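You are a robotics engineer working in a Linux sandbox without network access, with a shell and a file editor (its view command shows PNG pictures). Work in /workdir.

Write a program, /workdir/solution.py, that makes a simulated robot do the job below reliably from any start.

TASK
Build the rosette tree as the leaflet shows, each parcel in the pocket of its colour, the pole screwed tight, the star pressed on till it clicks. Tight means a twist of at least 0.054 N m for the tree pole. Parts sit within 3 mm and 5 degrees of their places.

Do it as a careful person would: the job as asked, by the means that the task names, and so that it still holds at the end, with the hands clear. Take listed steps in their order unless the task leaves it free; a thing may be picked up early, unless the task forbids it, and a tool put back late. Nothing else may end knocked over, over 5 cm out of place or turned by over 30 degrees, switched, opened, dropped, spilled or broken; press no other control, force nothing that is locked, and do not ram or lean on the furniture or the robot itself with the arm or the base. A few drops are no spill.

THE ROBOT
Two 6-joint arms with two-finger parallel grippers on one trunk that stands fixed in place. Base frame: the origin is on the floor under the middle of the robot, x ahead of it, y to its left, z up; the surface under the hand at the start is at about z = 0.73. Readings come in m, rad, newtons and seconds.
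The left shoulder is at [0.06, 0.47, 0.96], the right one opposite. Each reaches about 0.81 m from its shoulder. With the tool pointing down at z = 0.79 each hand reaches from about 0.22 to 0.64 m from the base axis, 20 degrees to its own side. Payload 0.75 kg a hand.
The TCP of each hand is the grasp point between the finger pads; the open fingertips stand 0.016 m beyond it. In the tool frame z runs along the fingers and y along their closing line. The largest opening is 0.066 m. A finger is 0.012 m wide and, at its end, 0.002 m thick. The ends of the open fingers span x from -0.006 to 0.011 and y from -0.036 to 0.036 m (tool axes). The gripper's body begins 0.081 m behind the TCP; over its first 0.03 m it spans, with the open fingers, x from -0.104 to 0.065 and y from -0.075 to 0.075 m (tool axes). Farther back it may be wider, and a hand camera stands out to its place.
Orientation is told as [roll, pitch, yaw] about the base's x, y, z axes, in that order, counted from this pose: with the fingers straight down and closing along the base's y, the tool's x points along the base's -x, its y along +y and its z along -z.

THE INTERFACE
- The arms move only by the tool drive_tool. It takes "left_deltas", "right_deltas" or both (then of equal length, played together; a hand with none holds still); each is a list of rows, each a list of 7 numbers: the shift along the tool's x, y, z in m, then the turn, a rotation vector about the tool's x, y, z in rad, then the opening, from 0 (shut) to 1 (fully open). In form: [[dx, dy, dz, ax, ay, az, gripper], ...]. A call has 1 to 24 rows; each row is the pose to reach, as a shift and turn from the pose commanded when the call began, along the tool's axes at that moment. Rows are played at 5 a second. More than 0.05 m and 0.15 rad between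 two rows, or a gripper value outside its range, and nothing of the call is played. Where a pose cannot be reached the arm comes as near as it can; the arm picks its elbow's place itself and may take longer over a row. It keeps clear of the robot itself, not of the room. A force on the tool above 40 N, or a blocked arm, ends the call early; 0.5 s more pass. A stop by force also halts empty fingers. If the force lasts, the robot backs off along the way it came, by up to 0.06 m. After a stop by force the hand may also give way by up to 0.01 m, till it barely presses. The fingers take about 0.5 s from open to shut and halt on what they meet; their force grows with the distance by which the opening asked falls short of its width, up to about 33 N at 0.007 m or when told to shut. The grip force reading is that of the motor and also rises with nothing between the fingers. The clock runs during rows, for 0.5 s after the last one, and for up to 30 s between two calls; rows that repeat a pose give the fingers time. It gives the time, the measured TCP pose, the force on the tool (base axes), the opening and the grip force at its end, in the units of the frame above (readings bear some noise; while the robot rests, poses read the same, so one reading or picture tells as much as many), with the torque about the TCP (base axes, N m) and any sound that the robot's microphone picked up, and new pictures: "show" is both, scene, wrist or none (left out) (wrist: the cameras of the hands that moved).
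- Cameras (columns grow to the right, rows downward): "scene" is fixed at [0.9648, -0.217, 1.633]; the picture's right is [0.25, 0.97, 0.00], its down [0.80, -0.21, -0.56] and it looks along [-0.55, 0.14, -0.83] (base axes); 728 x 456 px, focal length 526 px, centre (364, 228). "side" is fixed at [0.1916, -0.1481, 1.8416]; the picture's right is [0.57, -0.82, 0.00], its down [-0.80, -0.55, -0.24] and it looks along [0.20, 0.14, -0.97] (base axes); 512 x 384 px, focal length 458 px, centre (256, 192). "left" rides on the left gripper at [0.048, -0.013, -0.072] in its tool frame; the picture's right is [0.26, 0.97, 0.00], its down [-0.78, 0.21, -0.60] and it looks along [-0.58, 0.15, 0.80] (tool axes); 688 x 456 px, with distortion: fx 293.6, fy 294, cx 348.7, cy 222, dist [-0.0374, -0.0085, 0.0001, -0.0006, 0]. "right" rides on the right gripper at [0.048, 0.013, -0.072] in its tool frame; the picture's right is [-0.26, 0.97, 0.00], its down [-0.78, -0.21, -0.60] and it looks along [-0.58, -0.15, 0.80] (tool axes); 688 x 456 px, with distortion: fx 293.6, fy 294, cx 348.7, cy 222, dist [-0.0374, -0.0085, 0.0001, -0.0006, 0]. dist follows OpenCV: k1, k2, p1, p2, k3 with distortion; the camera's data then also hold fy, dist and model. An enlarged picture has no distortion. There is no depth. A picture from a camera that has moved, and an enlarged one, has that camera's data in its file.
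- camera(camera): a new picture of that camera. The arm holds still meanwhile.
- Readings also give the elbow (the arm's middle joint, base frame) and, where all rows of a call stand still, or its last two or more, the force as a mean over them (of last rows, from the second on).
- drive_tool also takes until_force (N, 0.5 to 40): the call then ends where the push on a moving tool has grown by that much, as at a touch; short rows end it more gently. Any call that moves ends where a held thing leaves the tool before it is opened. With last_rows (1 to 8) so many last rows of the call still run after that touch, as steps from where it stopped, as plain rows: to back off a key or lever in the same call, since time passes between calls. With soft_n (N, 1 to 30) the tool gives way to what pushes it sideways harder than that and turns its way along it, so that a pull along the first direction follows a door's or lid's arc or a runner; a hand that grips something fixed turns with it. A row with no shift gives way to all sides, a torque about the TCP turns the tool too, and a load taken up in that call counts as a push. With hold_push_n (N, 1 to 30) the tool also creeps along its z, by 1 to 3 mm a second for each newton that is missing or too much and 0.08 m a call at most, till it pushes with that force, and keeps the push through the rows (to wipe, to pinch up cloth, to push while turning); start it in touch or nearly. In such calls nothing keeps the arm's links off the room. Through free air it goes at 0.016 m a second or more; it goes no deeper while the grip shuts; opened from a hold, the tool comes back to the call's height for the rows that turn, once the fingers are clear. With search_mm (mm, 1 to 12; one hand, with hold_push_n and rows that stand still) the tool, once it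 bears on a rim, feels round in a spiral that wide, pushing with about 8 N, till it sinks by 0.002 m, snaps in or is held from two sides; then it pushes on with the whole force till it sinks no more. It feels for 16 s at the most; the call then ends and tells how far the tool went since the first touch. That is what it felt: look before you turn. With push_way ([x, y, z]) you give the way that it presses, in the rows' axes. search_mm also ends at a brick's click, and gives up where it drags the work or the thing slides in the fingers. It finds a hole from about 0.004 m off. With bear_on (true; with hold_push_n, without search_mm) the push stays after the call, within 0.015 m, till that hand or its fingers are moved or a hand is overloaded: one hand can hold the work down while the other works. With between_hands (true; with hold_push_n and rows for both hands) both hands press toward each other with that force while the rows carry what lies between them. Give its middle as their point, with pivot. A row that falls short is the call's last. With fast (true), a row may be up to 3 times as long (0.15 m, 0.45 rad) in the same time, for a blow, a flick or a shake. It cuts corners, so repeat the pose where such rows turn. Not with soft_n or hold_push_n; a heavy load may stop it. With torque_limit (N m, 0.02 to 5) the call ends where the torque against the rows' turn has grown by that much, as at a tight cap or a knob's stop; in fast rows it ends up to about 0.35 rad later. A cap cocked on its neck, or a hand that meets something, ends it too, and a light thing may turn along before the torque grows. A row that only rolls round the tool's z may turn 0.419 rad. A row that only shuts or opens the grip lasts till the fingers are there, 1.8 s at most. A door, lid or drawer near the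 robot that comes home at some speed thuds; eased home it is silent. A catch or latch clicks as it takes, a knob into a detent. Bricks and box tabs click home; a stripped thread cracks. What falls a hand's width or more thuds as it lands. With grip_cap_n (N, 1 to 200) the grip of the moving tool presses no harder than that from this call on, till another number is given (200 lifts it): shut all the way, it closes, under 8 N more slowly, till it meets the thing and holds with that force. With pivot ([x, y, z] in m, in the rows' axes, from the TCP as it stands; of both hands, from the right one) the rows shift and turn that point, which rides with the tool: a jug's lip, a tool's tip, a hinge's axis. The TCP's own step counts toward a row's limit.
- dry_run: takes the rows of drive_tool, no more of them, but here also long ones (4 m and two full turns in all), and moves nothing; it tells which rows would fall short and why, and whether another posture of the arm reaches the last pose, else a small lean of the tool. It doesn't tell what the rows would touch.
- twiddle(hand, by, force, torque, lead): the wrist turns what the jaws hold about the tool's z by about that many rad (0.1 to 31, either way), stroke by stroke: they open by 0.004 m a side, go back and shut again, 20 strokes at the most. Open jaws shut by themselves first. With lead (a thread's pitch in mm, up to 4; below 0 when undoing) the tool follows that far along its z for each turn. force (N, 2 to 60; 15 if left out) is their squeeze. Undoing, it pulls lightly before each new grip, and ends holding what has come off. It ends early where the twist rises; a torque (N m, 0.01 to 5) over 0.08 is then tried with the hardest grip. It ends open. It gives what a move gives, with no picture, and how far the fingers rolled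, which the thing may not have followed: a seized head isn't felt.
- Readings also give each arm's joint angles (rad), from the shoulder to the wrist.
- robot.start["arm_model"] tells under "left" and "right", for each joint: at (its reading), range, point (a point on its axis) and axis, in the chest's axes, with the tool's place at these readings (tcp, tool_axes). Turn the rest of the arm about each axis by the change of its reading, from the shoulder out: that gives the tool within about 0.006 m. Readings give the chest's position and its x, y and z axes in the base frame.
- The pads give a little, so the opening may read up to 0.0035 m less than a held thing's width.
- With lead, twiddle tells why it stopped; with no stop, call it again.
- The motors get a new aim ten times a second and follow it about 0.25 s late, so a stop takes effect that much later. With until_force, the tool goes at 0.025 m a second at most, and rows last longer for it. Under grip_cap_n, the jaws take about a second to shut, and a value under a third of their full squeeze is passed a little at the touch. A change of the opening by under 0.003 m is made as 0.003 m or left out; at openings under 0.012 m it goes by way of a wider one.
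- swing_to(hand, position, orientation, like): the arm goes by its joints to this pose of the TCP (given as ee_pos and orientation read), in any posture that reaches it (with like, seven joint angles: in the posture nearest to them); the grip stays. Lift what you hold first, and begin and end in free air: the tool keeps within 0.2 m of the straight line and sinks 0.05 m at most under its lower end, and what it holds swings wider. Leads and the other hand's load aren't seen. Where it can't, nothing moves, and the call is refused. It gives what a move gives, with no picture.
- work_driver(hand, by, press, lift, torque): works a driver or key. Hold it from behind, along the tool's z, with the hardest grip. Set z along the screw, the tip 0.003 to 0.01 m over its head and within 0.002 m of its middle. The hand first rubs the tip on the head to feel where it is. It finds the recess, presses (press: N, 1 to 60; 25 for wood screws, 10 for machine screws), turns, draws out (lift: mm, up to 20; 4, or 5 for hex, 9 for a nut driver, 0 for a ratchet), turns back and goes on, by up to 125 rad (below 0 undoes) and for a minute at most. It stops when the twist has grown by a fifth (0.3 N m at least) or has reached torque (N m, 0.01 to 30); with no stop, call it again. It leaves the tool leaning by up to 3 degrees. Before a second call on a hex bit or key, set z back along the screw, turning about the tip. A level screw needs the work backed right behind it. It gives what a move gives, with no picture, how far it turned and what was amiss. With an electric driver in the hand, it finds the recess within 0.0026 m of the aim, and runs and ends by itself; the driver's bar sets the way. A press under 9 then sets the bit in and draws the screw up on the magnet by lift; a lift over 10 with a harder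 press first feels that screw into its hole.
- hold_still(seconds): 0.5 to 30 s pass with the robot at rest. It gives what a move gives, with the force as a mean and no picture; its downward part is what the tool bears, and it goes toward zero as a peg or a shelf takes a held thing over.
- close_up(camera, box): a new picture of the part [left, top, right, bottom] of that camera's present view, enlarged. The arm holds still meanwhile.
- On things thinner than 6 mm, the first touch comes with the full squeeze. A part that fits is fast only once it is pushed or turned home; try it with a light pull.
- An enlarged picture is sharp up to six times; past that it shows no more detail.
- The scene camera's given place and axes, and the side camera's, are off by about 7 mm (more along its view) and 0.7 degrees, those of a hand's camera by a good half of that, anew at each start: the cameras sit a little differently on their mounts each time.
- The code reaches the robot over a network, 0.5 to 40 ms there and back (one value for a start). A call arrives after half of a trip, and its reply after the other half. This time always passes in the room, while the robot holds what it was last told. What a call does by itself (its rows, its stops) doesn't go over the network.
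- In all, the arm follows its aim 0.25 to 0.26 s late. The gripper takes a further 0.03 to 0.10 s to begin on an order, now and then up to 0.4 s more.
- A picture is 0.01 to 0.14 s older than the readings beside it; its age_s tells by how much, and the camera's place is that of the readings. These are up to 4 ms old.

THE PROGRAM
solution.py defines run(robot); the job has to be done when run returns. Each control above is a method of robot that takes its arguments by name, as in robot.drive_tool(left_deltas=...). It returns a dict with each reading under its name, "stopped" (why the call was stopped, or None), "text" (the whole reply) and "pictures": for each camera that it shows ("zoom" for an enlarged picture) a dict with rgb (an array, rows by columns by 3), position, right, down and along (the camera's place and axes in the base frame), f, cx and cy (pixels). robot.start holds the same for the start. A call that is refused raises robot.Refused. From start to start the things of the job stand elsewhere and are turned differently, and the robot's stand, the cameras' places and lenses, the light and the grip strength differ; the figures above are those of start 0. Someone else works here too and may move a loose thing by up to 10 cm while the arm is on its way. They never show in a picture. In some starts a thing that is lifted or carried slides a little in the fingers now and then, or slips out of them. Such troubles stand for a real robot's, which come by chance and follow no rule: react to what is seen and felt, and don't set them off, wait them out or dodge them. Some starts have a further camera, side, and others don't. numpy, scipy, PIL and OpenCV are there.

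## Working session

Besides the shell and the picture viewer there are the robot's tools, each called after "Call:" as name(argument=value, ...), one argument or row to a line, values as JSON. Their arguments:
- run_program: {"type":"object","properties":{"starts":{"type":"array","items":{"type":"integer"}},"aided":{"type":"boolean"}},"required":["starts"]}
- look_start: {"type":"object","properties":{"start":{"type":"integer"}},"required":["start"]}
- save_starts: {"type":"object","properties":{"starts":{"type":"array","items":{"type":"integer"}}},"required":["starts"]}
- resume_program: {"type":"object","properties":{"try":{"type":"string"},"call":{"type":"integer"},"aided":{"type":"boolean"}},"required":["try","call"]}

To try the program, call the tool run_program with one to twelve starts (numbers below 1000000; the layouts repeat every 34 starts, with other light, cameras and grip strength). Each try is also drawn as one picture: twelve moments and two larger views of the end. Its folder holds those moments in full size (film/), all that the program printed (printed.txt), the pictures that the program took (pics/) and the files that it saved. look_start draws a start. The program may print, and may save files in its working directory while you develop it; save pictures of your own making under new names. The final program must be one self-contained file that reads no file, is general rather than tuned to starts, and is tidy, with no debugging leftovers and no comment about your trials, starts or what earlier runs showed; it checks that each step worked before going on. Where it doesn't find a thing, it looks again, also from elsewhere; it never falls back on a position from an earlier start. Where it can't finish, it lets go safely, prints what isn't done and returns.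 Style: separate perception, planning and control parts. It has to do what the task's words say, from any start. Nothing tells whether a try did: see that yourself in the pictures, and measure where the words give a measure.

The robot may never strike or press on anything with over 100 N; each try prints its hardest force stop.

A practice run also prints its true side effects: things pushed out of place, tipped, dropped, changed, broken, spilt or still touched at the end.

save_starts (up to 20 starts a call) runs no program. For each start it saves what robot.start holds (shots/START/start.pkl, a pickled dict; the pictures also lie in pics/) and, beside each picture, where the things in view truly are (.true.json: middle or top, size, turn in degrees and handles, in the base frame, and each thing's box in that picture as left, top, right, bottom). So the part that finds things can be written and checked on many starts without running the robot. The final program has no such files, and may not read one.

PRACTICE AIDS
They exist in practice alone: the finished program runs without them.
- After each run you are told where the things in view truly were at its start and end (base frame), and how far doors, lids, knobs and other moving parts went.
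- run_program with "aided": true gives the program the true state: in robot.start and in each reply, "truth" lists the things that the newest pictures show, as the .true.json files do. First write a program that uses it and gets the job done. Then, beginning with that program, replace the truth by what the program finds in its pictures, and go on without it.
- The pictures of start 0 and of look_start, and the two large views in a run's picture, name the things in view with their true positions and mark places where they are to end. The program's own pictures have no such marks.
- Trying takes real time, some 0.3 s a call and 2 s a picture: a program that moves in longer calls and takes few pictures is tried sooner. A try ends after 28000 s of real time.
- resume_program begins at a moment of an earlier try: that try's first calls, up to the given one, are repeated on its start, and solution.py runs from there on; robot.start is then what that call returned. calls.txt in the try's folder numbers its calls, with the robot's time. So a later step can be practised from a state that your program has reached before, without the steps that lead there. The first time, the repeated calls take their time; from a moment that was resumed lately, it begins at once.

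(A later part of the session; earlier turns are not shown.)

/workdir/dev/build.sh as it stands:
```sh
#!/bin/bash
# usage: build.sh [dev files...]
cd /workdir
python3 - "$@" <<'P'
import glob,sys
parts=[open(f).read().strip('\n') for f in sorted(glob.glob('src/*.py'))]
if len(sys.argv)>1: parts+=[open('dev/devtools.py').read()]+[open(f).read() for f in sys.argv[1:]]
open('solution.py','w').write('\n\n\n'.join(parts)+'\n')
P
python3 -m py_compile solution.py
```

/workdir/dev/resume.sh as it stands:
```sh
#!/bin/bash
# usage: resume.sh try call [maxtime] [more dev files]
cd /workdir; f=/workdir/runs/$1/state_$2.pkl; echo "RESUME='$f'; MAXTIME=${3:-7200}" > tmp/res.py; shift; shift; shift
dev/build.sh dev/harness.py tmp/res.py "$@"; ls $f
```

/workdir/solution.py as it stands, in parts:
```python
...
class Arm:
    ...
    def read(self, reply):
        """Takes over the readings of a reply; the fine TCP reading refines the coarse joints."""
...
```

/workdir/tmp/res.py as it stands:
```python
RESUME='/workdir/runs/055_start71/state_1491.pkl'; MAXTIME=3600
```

```bash
cd /workdir && cat dev/harness.py dev/devtools.py dev/slips.py; sed -n 1,60p runs/061_start152/log.txt | cut -c1-170
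```

```text
import types, traceback
SOL=types.ModuleType('sol'); sys.modules['sol']=SOL
for _n,_c in list(globals().items()):
    if isinstance(_c,type) and _c.__module__ in(__name__,'builtins','sol') and _n[0].isupper(): _c.__module__='sol'; setattr(SOL,_n,_c)
def _vget(s):
    d=dict(s.__dict__); d['rgb']=cv2.imencode('.jpg',s.rgb,[cv2.IMWRITE_JPEG_QUALITY,96,cv2.IMWRITE_JPEG_SAMPLING_FACTOR,cv2.IMWRITE_JPEG_SAMPLING_FACTOR_444])[1]; return d
def _vset(s,d): s.__dict__.update(d); s.rgb=cv2.imdecode(d['rgb'],1)
View.__getstate__=_vget; View.__setstate__=_vset
Arm.__getstate__=lambda s:{k:v for k,v in s.__dict__.items() if k not in('robot','reply')}
MAXT=24; MAXTIME=7200
class DEV: inner=[]; depth=0; troubles=0; robot=None; builder=None; t0=time.time(); n0=0; k=0
def ncall(): return DEV.n0+(DEV.robot.n if DEV.robot else 0)
def log(*a):
    with open('log.txt','a') as o: print('#%d %.0fs'%(ncall(),time.time()-DEV.t0),*a,file=o)
def mm(v): return '['+' '.join('%.1f'%x for x in np.array(v)*1e3)+']'
def deg(v): return '['+' '.join('%.1f'%x for x in np.degrees(v))+']'
def solid_name(s):
    for n in 'POLE_HEEL BEAD TRUNK POLE POLE_TOP POLE_FOOT PARCEL BASE STAR'.split():
        if globals()[n].quads.shape==s.quads.shape and np.allclose(globals()[n].quads,s.quads): return n
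    return 'ROSETTE'
def watch_gauge(f):
    def g(solid,views,pose,*a,**k):
        DEV.depth+=1
        try: fit=f(solid,views,pose,*a,**k)
        finally: DEV.depth-=1
        if f.__name__ in('gauge_rim','gauge_crosswise'): DEV.inner.append(fit)
        if f.__name__=='gauge_shown':
            inner,DEV.inner=DEV.inner,[]
            if DEV.robot:
                for one in (inner if solid.kind=='rosette' else inner[-1:]):
                    DEV.k+=1; name=f'g{DEV.k} {sys._getframe(2).f_code.co_name} {solid.name.replace(" ","_")}'
                    log('  ',name,'n%d sup %.2f'%(len(one.views),one.support),'d',mm(one.pose.p-pose.p),deg(rot_log(one.pose.R@pose.R.T)))
                    with open('gauges.pkl','ab') as o: pickle.dump(dict(k=DEV.k,name=name,fit=one,f=f.__name__,pose=pose,a=a,kw=k),o)
            return fit
        if not DEV.depth: DEV.inner=[]
        if DEV.robot and not DEV.depth:
            if f.__name__=='gauge_lying': pose=solid.pose
            DEV.k+=1; who=sys._getframe(1).f_code.co_name; name=f'g{DEV.k} {who} {solid.name.replace(" ","_") if isinstance(solid,Part) else solid_name(solid)}'
            log('  ',name,'n%d sup %.2f'%(len(fit.views),fit.support),'d',mm(fit.pose.p-pose.p),deg(rot_log(fit.pose.R@pose.R.T)))
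            with open('gauges.pkl','ab') as o: pickle.dump(dict(k=DEV.k,name=name,fit=fit,f=f.__name__,pose=pose,a=a if f.__name__!='gauge_lying' else a[:1],kw=k),o)
        return fit
    return g
gauge,gauge_held,gauge_lying,gauge_shown,gauge_crosswise,gauge_rim=map(watch_gauge,(gauge,gauge_held,gauge_lying,gauge_shown,gauge_crosswise,gauge_rim))
def wrap_method(cls,name,before=None,after=None):
    f=getattr(cls,name)
    def g(s,*a,**k):
        if before: before(s,*a,**k)
        r=f(s,*a,**k)
        if after: after(s,r,*a,**k)
        return r
    setattr(cls,name,g)
def checkpoint(b,*a):
    pickle.dump((b,ncall(),DEV.k),open(f'state_{ncall()}.pkl','wb'))
def _errand(b,e):
    if time.time()-DEV.t0>MAXTIME: raise KeyboardInterrupt
    DEV.builder=b; checkpoint(b); r=e.take; log('ERRAND',e.part.name,r.arm.side,'lean',r.grasp.lean,'cost %.1f'%e.cost,'at',mm(e.part.centre),'spot '+mm(e.spot.p) if e.spot else '')
wrap_method(Builder,'run_errand',_errand)
def _deliver(b,arm): checkpoint(b); log('DELIVER',arm.part.name,b.attempts)
wrap_method(Builder,'deliver',_deliver)
wrap_method(Builder,'recover',lambda b:log('RECOVER'))
_nudge=Arm.nudge; _play=Arm.play
def play(s,commands,**o):
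    f=sys._getframe(1)
    if f.f_code.co_name=='nudge': L=f.f_locals; DEV.last=dict(side=s.side,q=s.q.copy(),motor=s.motor.copy(),prev=s.aim_joints.copy(),way=L['way'].copy(),target=L['target'].copy(),cmd=commands[0].copy(),free=L['floor'],learned={k:v.copy() for k,v in s.learned_lag.items()},J=L['J'].copy(),t0=s.reply and s.reply['t'],who=sys._getframe(3).f_code.co_name,part=s.part and s.part.name)
    return _play(s,commands,**o)
def nudge(s,*a,**k):
    r=_nudge(s,*a,**k)
    if DEV.robot:
        d=DEV.last; log('      nudge',mm(r),'step',mm(d['target']-d['motor']),'err',mm(s.motor-d['target']))
        with open('nudges.pkl','ab') as o: pickle.dump(dict(d,after=s.motor.copy(),miss=r,n=ncall(),t=s.reply['t'],force=s.force),o)
    return r
Arm.nudge=nudge; Arm.play=play
wrap_method(Arm,'grip',None,lambda s,r,o,*a,**k:o==0 and log('   grip',s.width,s.reply[s.side+'_grasp_force']))
wrap_method(Arm,'press',None,lambda s,r,rest,f:log('   press',f,mm(s.pose.p-s.links.forward(rest+s.offsets).p),s.force,s.sounds))
wrap_method(Arm,'turn_with_mate',None,lambda s,r,*a:log('   TWIN',s.squeeze,s.mate.squeeze,s.width,s.mate.width,s.sounds,s.mate.sounds))
wrap_method(Planner,'twin_stroke',None,lambda s,r:DEV.robot and (log('   twin',[(x.arm.side,round(x.cost,1)) for x in r]),r or print('NO TWIN')))
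wrap_method(Arm,'note',lambda s,r:'heard' in r['text'] and 'snap' not in r['text'] and print('#%d'%ncall(),[l for l in r['text'].splitlines() if l.startswith('heard')]))
_ts=tinted_share
def tinted_share(*a):
    r=_ts(*a); DEV.robot and log('      tinted %.2f'%r); return r
wrap_method(Builder,'adopt',None,lambda s,r,*a:log('   adopt shift',mm(r)))
wrap_method(Builder,'check_hanging_pole',None,lambda s,r,*a:log('   FOOT',mm((s.scene.base.inverse()@a[0].pose@a[0].hold).apply(s.scene.pole.tip))))
wrap_method(Builder,'pole_gap',None,lambda s,r,*a:log('   GAP %.2f'%(r*1e3)))
_ab=angle_between
def angle_between(a,b):
    r=_ab(a,b); f=sys._getframe(1)
    if f.f_code.co_name=='enter': L=f.f_locals; log('   ENTRY depth %.1f off %.1f tilt %.0f slip'%(-L['z']*1e3,math.hypot(L['x'],L['y'])*1e3,np.degrees(r)),mm(L['slip']))
    return r
_build=Builder.step
def _step(b):
    try: _build(b)
    except (ValueError,IndexError,cv2.error): log(traceback.format_exc()); print('FAULT',traceback.format_exc()[-500:]); raise
Builder.step=_step
def _finder(s,scene,views,*a):
    if DEV.robot: pickle.dump(views,open(f'survey_{ncall()}.pkl','wb'))
wrap_method(Finder,'__init__',_finder)
wrap_method(Finder,'find_parts',None,lambda s,r,*a:DEV.robot and log('SURVEY missing:',[p.name for p in s.scene.loose() if not p.pose]))
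_ti=Trouble.__init__
def _trouble(s,*a):
    _ti(s,*a)
    if DEV.robot:
        log('TROUBLE',*a); DEV.troubles+=1
        if DEV.troubles>=MAXT: raise KeyboardInterrupt
Trouble.__init__=_trouble
RESUME=None
_run=run
def run(robot):
    DEV.robot=robot=Rec(robot); DEV.t0=time.time()
    try:
        if RESUME:
            b,DEV.n0,DEV.k=pickle.load(open(RESUME,'rb')); robot.n0=DEV.n0
            for arm in b.arms.values():
                rested=arm.rested; arm.robot=robot; arm.read(robot.start) if arm.side+'_ee_pos' in robot.start else None; arm.rested=rested; arm.__dict__.setdefault('visits',[]); arm.__dict__.setdefault('tries',[])
            b.scene.pole.colour='wood'; b.scene.pole.name='wood pole'; b.scene.__dict__.setdefault('refuted',[]); b.__dict__.setdefault('reseatings',2); l,r=b.arms.values(); l.mate,r.mate=r,l
            for p,f in zip(b.scene.parts,Scene().parts): p.__dict__.pop('gripped',0); p.__dict__.pop('shown',0); p.__dict__.update({k:v for k,v in f.__dict__.items() if k not in p.__dict__})
            if '_prep' in globals(): DEV.builder=b; _prep(b,robot)
            DEV.builder=b; t=b.build(); b.finish(); print('left',[p.name for p in b.scene.loose()],t)
        else: _run(robot)
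    except (Exception,KeyboardInterrupt):
        if DEV.builder: checkpoint(DEV.builder)
        log(traceback.format_exc()); print('ABORT' if 'KeyboardInterrupt' in traceback.format_exc() else traceback.format_exc()[-700:])
    import resource; log('END rss',resource.getrusage(0).ru_maxrss//1024); print('calls',ncall(),'real %.0fs'%(time.time()-DEV.t0))
import pickle, time, os, sys
np.set_printoptions(precision=4, suppress=True, linewidth=200)
class Rec:
    """records calls"""
    def __init__(s, robot): s._r=robot; s.start=robot.start; s.Refused=robot.Refused; s.log=[]; s.n=0; s.n0=0
    def __getattr__(s, name):
        f=getattr(s._r,name)
        def call(**kw):
            r=f(**kw); s.n+=1
            with open('calls.log','a') as o:
                o.write(f"#{s.n+s.n0} {name} "+str({k:(len(v) if k.endswith('deltas') else v) for k,v in kw.items()})[:200]+' | '+' ; '.join(l for l in r.get('text','').split('\n') if not l.startswith(('left_','right_','chest')))+'\n')
            return r
        return call
def view_pack(v):
    d={k:x for k,x in v.__dict__.items() if k not in('cache','screens')}
    for k in list(d):
        if isinstance(d[k],Pose): d[k]=('pose',d[k].R,d[k].p)
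    d['rgb']=cv2.imencode('.png',v.rgb)[1]
    return d
def view_unpack(d):
    v=View.__new__(View); v.__dict__.update({k:(Pose(x[1],x[2]) if isinstance(x,tuple) and len(x)==3 and isinstance(x[0],str) else x) for k,x in d.items()}); v.rgb=cv2.imdecode(d['rgb'],1); v.cache={}; v.screens=[(fingers(v.width),v.tool)] if hasattr(v,'width') else []; return v
def save_views(name, views, **extra): pickle.dump(dict(views=[view_pack(v) for v in views], **extra), open(name,'wb'))
def load_views(name):
    d=pickle.load(open(name,'rb')); d['views']=[view_unpack(v) for v in d['views']]; return d
MAXT=36; MAXTIME=5400
_deliver0=Builder.deliver
def _dropping(b,arm):
    part=arm.part; base=b.scene.base
    if not hasattr(b,'todo'):
        b.rng=rng=np.random.default_rng(int(abs(base.p[0])*1e6)); b.todo={4,5,int(rng.integers(4)),19,*map(int,rng.choice(range(6,19,2),2,replace=False)),*map(int,rng.choice(range(7,19,2),2,replace=False))}
    k=len(b.scene.parts)-len(b.scene.loose())
    if k not in b.todo: return _deliver0(b,arm)
    b.todo.discard(k); b.park(arm.mate)
    goal=base.p+UP*(0.06 if part.kind=='parcel' else 0.26 if part.kind!='pole' else 0.05); s=b.rng.uniform(0.3,0.97)
    here=np.array([0,0,part.middle]); now=(arm.pose@arm.hold).apply(here); p=now+(goal-now)*s; p[2]=now[2]+(goal[2]-now[2])*min(1,1.3*s)
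    for yaw in (0,0.3,-0.3,0.7,-0.7,1.2,-1.2):
        q=arm.links.inverse(arm.pose.turned(rot_z(yaw),now).shifted(p-now),arm.q)
        if q is not None and arm.links.within_limits(q) and b.planner.room(arm).clearance(Figure(arm,arm.width,True).at(q))>0.015: break
    else: q=arm.q
    b.travel(arm,q); at=(arm.pose@arm.hold).apply(here); arm.part=None; b.brought=part; arm.grip(FULL_OPENING)
    log('DROP',part.name,mm(at)); raise Missing('DROPPED '+part.name)
Builder.deliver=_dropping
#94 88s SURVEY missing: []
#94 105s ERRAND blue parcel right lean 0.6 cost 0.7 at [365.7 -263.6 750.6] 
#98 120s    g1 check_lying blue_parcel n1 sup 0.99 d [-0.1 0.1 0.3] [-0.1 0.0 -0.2]
#98 120s       tinted 0.46
#101 123s       nudge [-1.0 -0.2 1.0] step [-1.1 23.8 -5.0 18.4 -8.8 -23.0] err [1.0 -5.6 4.9 0.6 -1.7 -0.1]
#103 126s    g2 check_lying blue_parcel n2 sup 0.92 d [0.1 0.1 -0.3] [-0.2 0.1 0.0]
#103 126s       tinted 0.39
#104 127s       nudge [-0.4 -0.2 -1.3] step [0.0 16.0 -7.0 10.0 -2.1 -14.5] err [-0.9 4.9 -1.9 -1.9 2.3 1.5]
#105 128s       nudge [-0.6 0.5 -0.3] step [0.5 1.3 1.2 9.1 -3.7 -10.7] err [1.1 0.8 3.1 11.3 -1.1 -9.6]
#106 128s       nudge [-0.8 -0.3 -0.3] step [-1.4 3.0 -2.1 -1.6 -0.9 -1.5] err [0.1 -0.1 2.1 -0.5 -0.4 -0.7]
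#109 132s    grip 0.0252 6.9
#110 133s DELIVER blue parcel 5
#115 139s    g3 check_held blue_parcel n1 sup 0.81 d [-0.6 -0.3 -0.3] [-0.1 -0.1 0.4]
#118 142s    g4 check_held blue_parcel n1 sup 0.84 d [-0.1 -0.1 0.0] [0.0 0.1 -0.3]
#118 144s    g5 check_base BASE n1 sup 0.92 d [0.3 0.7 -0.2] [0.0 -0.1 -0.1]
#119 147s       nudge [0.3 0.7 1.7] step [1.0 4.4 -1.0 -1.1 -3.6 0.0] err [0.1 -3.6 2.1 -0.6 -2.8 2.2]
#120 148s       nudge [0.3 0.0 0.1] step [0.0 6.5 -1.5 -1.1 0.0 0.0] err [0.1 0.6 -0.7 -2.3 -0.3 2.8]
#121 149s       nudge [-1.7 0.3 -2.2] step [0.0 1.9 0.0 1.2 -1.2 -1.5] err [-0.3 -0.2 5.6 8.1 -5.8 -3.3]
#122 150s       nudge [0.5 0.3 1.3] step [0.0 0.0 -4.7 -7.4 5.0 2.6] err [0.0 0.5 -6.0 0.9 5.0 -0.9]
#123 151s       nudge [-0.2 -0.1 -0.7] step [0.0 0.0 4.0 -0.9 -3.0 0.0] err [-0.0 -0.6 4.0 -0.4 -4.2 1.4]
#124 152s       nudge [-0.1 -0.3 -1.3] step [0.0 4.6 -2.7 -1.9 -0.9 2.9] err [0.2 0.8 3.7 -3.6 -3.9 4.8]
#125 153s       nudge [-0.1 -0.5 -0.5] step [0.0 3.6 -3.4 0.8 0.0 0.0] err [-0.2 0.2 1.5 -1.0 -0.1 1.0]
#126 155s       nudge [0.3 -0.0 -1.4] step [0.0 5.6 -2.6 -0.9 -3.5 1.4] err [0.0 5.9 -7.5 1.2 4.1 -1.3]
#128 157s    g6 check_held blue_parcel n1 sup 0.69 d [-0.0 0.1 0.2] [-0.1 -0.1 0.2]
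#133 163s    g7 check_lying blue_parcel n1 sup 0.88 d [-0.6 0.4 0.2] [0.0 0.0 -0.1]
#133 163s       tinted 0.37
#133 163s ERRAND red parcel right lean 0.35 cost 0.1 at [304.3 -25.6 752.7] 
#137 167s    g8 check_lying red_parcel n1 sup 0.96 d [0.9 0.3 -2.7] [-0.1 0.0 -0.6]
#137 167s       tinted 0.50
#140 169s       nudge [-0.2 -0.9 -0.4] step [0.0 12.8 -4.9 0.0 -7.4 2.5] err [-0.4 -1.5 4.4 -0.7 -2.9 3.9]
#142 172s    g9 check_lying red_parcel n2 sup 0.95 d [0.1 -0.1 -0.2] [-0.1 0.0 -0.0]
#142 172s       tinted 0.40
#143 174s       nudge [0.9 1.0 -1.2] step [0.0 8.0 -4.7 -1.7 -4.3 0.0] err [-0.1 5.6 -5.8 -3.0 -0.2 -3.8]
#144 175s       nudge [-0.2 1.1 0.2] step [0.0 -1.5 5.1 1.8 -2.4 5.6] err [-0.0 1.6 -5.0 6.5 2.2 -2.2]
#145 175s       nudge [0.0 0.2 -0.4] step [0.0 1.0 4.7 -6.9 -4.2 3.1] err [-0.2 1.5 -1.7 1.3 0.7 2.5]
#148 178s    grip 0.0252 7.6
#151 181s DROP red parcel [374.8 -40.1 815.8]
#151 181s TROUBLE DROPPED red parcel
#151 181s RECOVER
#162 202s    g10 check_lying red_parcel n2 sup 0.25 d [-1.3 -3.1 -1.9] [0.7 -2.5 4.0]
#162 202s TROUBLE the red parcel is not where it was seen
#260 300s SURVEY missing: ['red parcel']
#260 308s ERRAND red parcel right lean 0.35 cost 0.2 at [306.0 -88.7 748.6] 
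#265 323s    g11 check_lying red_parcel n1 sup 0.96 d [-0.9 0.4 1.2] [-0.0 0.0 -0.2]
#265 323s       tinted 0.49
#268 324s       nudge [-0.3 -0.6 1.1] step [0.3 15.7 1.9 -8.3 -18.5 9.3] err [1.4 -2.9 1.7 -3.4 3.6 1.6]
#270 327s    g12 check_lying red_parcel n2 sup 0.94 d [-0.1 0.1 0.3] [-0.1 -0.0 -0.0]
#270 328s       tinted 0.39
#271 329s       nudge [0.8 -0.7 1.1] step [-0.8 9.6 -2.7 -3.5 -6.8 5.5] err [-3.2 -4.4 3.5 1.5 -3.2 -5.6]
#272 329s       nudge [0.5 -1.4 -1.4] step [3.1 8.5 -3.3 -3.5 -0.9 8.2] err [-2.0 2.3 2.0 -1.6 -1.5 -0.9]
#273 330s       nudge [-0.1 -0.4 -0.3] step [2.3 0.6 -2.1 0.0 0.0 3.8] err [-0.3 0.4 0.5 0.0 -0.3 -4.1]
#276 332s    grip 0.0252 7.8
#277 333s DELIVER red parcel 5
#280 335s    g13 check_held red_parcel n1 sup 0.94 d [0.3 -0.3 -0.0] [-0.1 0.2 -0.0]
#283 337s    g14 check_held red_parcel n1 sup 0.96 d [0.2 0.3 -0.2] [-0.1 0.1 -0.0]
#283 340s    g15 check_base BASE n1 sup 0.94 d [1.1 0.6 0.9] [0.1 -0.0 -0.1]
#284 342s       nudge [-0.1 0.8 0.7] step [-0.5 -2.9 8.9 0.0 -9.2 1.0] err [0.7 -1.3 0.0 0.4 -1.2 -0.7]
#285 342s       nudge [-0.0 -1.3 -0.8] step [-0.8 3.6 2.2 -2.1 -4.1 2.2] err [0.5 0.5 2.3 -6.8 1.0 2.9]
#286 343s       nudge [-0.8 0.4 -1.6] step [0.0 1.3 -1.4 5.3 -3.8 -1.0] err [0.1 3.0 -1.1 3.6 0.0 0.7]
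#287 344s       nudge [-0.0 -0.1 0.1] step [-0.5 -3.0 0.9 -2.9 0.0 -1.3] err [0.6 0.6 -1.2 -2.1 2.1 0.2]
```

```bash
cd /workdir && tail -25 tmp/mock.py | cut -c1-220; (OMP_NUM_THREADS=1 timeout 500 python3 tmp/mock.py 0 7 14 2>&1 | cut -c1-400 | tail -30)
```

```text
    try: return _route(f,room,s,g,*m,**k)
    except Trouble:
        pickle.dump((b,f,room,s,g),open("tmp/route.pkl","wb")); out.append("T"+traceback.extract_stack()[-3].name+traceback.extract_stack()[-4].name); raise
_tr=Builder.travel
def tr(b,arm,goal):
    q0=arm.q.copy(); path=[q0]; sw=Arm.swing
    def swing(a,q): path.append(np.array(q)); sw(a,q)
    Arm.swing=swing
    try: _tr(b,arm,goal)
    finally: Arm.swing=sw
    if arm.part:
        P=np.array([arm.links.forward(a+(c-a)*t).p for a,c in zip(path,path[1:]) for t in np.linspace(0,1,12)])
        LP.append((arm.part.name,P,b.scene.mat))
Builder.travel=tr
for st in map(int,sys.argv[1:]):
    LP=[]; N=[0]; out=[]; W=[]; t=time.process_time()
    b=Builder(FakeRobot(st)); b.scene=b.planner.scene=fresh(pickle.load(open(f'tmp/scene_{st}.pkl','rb'))); WF=[]
    for a in b.arms.values(): a.motor=posture(a,*PARKED); a.reply={'stopped':None,a.side+'_grasp_force':0}
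    b.SETBACKS=4
    try: b.build(); b.finish()
    except KeyboardInterrupt: pass
    W=np.array(W or [[0,0,0]])
    print(st,'left',len(b.scene.loose()),'calls',N[0],'cpu %.0f'%(time.process_time()-t),'sep',W[:,0].min(),W[:,0].max(),'dist',W[:,1:].min(),W[:,1:].max(),'foot',WF[:1],' '.join(o for o in out if o[0]=='T' or o[-1]=='*'
    x0=b.scene.mat[0][0]
    print('   mat',b.scene.mat.round(3).tolist(),'out:',[(n[:9],round(1e3*(P[0,0]-x0)),round(1e3*(P[:,0].min()-x0)),round(1e3*(P[-1,0]-x0)),'z%.2f'%P[P[:,0].argmin(),2]) for n,P,m in LP if P[:,0].min()<min(P[0,0],P[-1,0]
   twin [ 0.5248 -0.0622] [('left', '0.0 l1.40 n3', -45, '0.89'), ('right', '0.2 l1.40 n3', 90, '0.97')] 0.8s
0 left 0 calls 959 cpu 56 sep 41 85 dist 15 41 foot [[55, 40, 20]] 
   mat [[0.298, -0.406], [0.846, 0.284]] out: [] len 8.4 edge 0.08 top 1.14
   twin [ 0.5242 -0.2112] [] 0.4s
7 left 0 calls 972 cpu 42 sep 29 57 dist 20 40 foot [[57, 40, 40]] brot:R5 giar:L5* redb:L4*
   mat [[0.298, -0.552], [0.85, 0.135]] out: [] len 8.2 edge 0.17 top 1.17
Traceback (most recent call last):
  File "/workdir/tmp/mock.py", line 67, in <module>
    b=Builder(FakeRobot(st)); b.scene=b.planner.scene=fresh(pickle.load(open(f'tmp/scene_{st}.pkl','rb'))); WF=[]
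                                                                        ~~~~^^^^^^^^^^^^^^^^^^^^^^^^^^^^
FileNotFoundError: [Errno 2] No such file or directory: 'tmp/scene_14.pkl'
```

```bash
cd /workdir && grep -v -E "nudge|tinted" runs/061_start152/log.txt | sed -n '/^#298/,/^#600/p' | cut -c1-170; cat > tmp/prep.py <<'E'
def _prep(b,robot):
    b.todo={k for k in b.todo if k<4}
E
dev/resume.sh 061_start152 318 1100 dev/slips.py tmp/prep.py; sed -i 's/^MAXT=36; MAXTIME=5400/MAXT=12/' solution.py
```

```text
#298 353s    g17 check_lying red_parcel n1 sup 1.00 d [-0.7 0.2 -0.4] [-0.5 0.2 -0.1]
#298 354s ERRAND blue parcel right lean 0.35 cost 0.1 at [361.7 -14.6 752.7] 
#302 358s    g18 check_lying blue_parcel n1 sup 0.98 d [1.4 0.6 -2.8] [-0.1 0.0 -0.2]
#307 362s    g19 check_lying blue_parcel n2 sup 0.98 d [-0.0 0.0 -0.1] [-0.0 0.0 -0.0]
#317 370s    grip 0.0253 5.2
#318 371s DELIVER blue parcel 5
#321 374s    g20 check_held blue_parcel n1 sup 0.90 d [-0.1 -0.1 0.2] [-0.2 -0.2 0.1]
#324 376s    g21 check_held blue_parcel n1 sup 0.93 d [0.0 -0.3 0.2] [0.1 0.0 -0.1]
#324 378s    g22 check_base BASE n1 sup 0.87 d [-0.7 -0.7 -1.0] [0.1 -0.0 0.1]
#333 386s    g23 check_held blue_parcel n1 sup 0.82 d [0.2 -0.1 -0.2] [-0.1 -0.1 0.1]
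#338 392s    g24 check_lying blue_parcel n1 sup 0.96 d [-0.8 -0.3 1.0] [-0.3 -0.0 -0.1]
#338 392s TROUBLE there is no way to bring the red parcel
#338 392s RECOVER
#438 487s SURVEY missing: []
#438 506s TROUBLE there is no way to bring the red parcel
#438 506s RECOVER
#520 614s SURVEY missing: []
#520 632s TROUBLE there is no way to bring the red parcel
#520 632s RECOVER
#600 734s SURVEY missing: []
/workdir/runs/061_start152/state_318.pkl
```

Call:
resume_program(
  try="061_start152",
  call=318,
)

```text
start 152: the program ran to its end; ended at 1321 s after 669 calls; force stops 0; side effects: none; picture: runs/062_start152/film.png
truly, at the start (base frame, m): red toy parcel middle [0.297, -0.091, 0.751], turned -99.0 degrees; blue toy parcel middle [0.355, -0.017, 0.751], turned -114.0 degrees; red toy parcel middle [0.297, -0.028, 0.751], turned -85.0 degrees; blue toy parcel middle [0.357, -0.266, 0.751], turned -91.0 degrees; tree trunk middle [0.557, 0.04, 0.764], turned -90.0 degrees; giant green rosette middle [0.532, 0.202, 0.751], turned -90.0 degrees; red spacer bead middle [0.417, 0.339, 0.735], turned 95.0 degrees; huge cream rosette middle [0.547, -0.411, 0.75], turned 6.0 degrees; red spacer bead middle [0.263, 0.102, 0.744], turned 139.0 degrees; large green rosette middle [0.442, -0.217, 0.75], turned -90.0 degrees; red spacer bead middle [0.281, 0.309, 0.735], turned 30.0 degrees; medium cream rosette middle [0.364, 0.084, 0.75], turned 72.0 degrees; red spacer bead middle [0.241, -0.013, 0.741], turned -146.0 degrees; small green rosette middle [0.408, -0.374, 0.75], turned 24.0 degrees; red spacer bead middle [0.362, -0.06, 0.744], turned -90.0 degrees; little cream rosette middle [0.375, 0.247, 0.749], turned 5.0 degrees
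truly, at the end (base frame, m): red toy parcel middle [0.507, -0.096, 0.765], turned -91.0 degrees; blue toy parcel middle [0.436, -0.095, 0.765], turned 179.0 degrees; red toy parcel middle [0.437, -0.024, 0.765], turned 179.0 degrees; blue toy parcel middle [0.508, -0.025, 0.765], turned 179.0 degrees; tree trunk middle [0.471, -0.06, 0.786], turned -101.0 degrees; giant green rosette middle [0.471, -0.06, 0.814], turned -174.0 degrees; huge cream rosette middle [0.471, -0.061, 0.839], turned -8.0 degrees; red spacer bead middle [0.263, 0.102, 0.744], turned 139.0 degrees; large green rosette middle [0.442, -0.217, 0.75], turned -90.0 degrees; red spacer bead middle [0.281, 0.309, 0.735], turned 30.0 degrees; medium cream rosette middle [0.364, 0.084, 0.75], turned 72.0 degrees; red spacer bead middle [0.24, -0.013, 0.74], turned -149.0 degrees; small green rosette middle [0.408, -0.374, 0.75], turned 24.0 degrees; red spacer bead middle [0.363, -0.059, 0.744], turned -91.0 degrees; little cream rosette middle [0.375, 0.247, 0.749], turned 5.0 degrees; red spacer bead middle [0.254, -0.121, 0.744], turned -70.0 degrees
Setback: there is no way to bring the red parcel.
Setback: the red parcel has tipped in the hand.
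ABORT
calls 981 real 1152s
```

```bash
cd /workdir && dev/build.sh && awk 'length>120{print FILENAME": "FNR}' solution.py; python3 -m pyflakes solution.py 2>&1 | head; python3 - <<'E'
import re,ast
s=open('/workdir/solution.py').read(); t=ast.parse(s)
names=set()
for n in ast.walk(t):
    if isinstance(n,(ast.FunctionDef,ast.ClassDef)): names.add(n.name)
    elif isinstance(n,ast.Name) and isinstance(n.ctx,ast.Store): names.add(n.id)
    elif isinstance(n,ast.Attribute) and isinstance(n.ctx,ast.Store): names.add(n.attr)
    elif isinstance(n,ast.arg): names.add(n.arg)
print([n for n in names if len(re.findall(r'\b'+n+r'\b',s))<2]); print(len(s.splitlines()))
E
cat tmp/reg.py | head -30; (OMP_NUM_THREADS=1 timeout 400 python3 tmp/mock.py 3 5 9 12 2>&1 | grep -v -E "twin|mat \[" | cut -c1-300) & (OMP_NUM_THREADS=1 timeout 400 python3 tmp/reg.py 055_start70 055_start73 055_start76 055_start83 2>&1 | cut -c1-300 | tail); wait
```

```text
python3.13: No module named pyflakes
['__matmul__']
2826
exec(open('tmp/d3.py').read())
for r in sys.argv[1:]:
    b=state(r); t=time.time(); S,F=refind(r,94); out=[]
    for p in S.parts:
        olds=[o for o in b.scene.parts if o.kind==p.kind and o.size==p.size and o.pose and (p.kind!='parcel' or o.colour==p.colour)]
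        if not p.pose: out.append('MISSING '+p.name); continue
        o=min(olds,key=lambda o:np.linalg.norm(o.centre-p.centre)); d=np.linalg.norm(o.centre-p.centre); a=np.degrees(angle_between(o.pose.R[:,2],p.pose.R[:,2]))
        if d>0.002 or a>3: out.append('%s %.1fmm %.0fdeg'%(p.name,d*1e3,a))
    print(r,'%.0fs'%(time.time()-t),bool(S.cup),out,flush=True)
055_start70 8s True []
055_start73 8s True ['red bead 2.6mm 0deg']
055_start76 7s True ['wood pole 3.2mm 1deg']
055_start83 8s True ['blue parcel 3.8mm 0deg', 'wood pole 3.6mm 1deg', 'medium cream rosette 2.6mm 0deg']
3 left 0 calls 967 cpu 61 sep 42 86 dist 15 27 foot [[85, 40, 20]] 
5 left 0 calls 1029 cpu 89 sep 56 86 dist 15 41 foot [[84, 40, 20]] redb:R10* redp:R9*
9 left 0 calls 962 cpu 62 sep 56 86 dist 15 41 foot [[85, 40, 20]] 
12 left 0 calls 1004 cpu 66 sep 42 86 dist 15 41 foot [[43, 40, 26]] redb:R8* brot:L5 giar:L5 redb:L4*
```

```bash
cd /workdir && cp -r src src_bak_063 && dev/build.sh dev/harness.py
```

```text
(no output)
```

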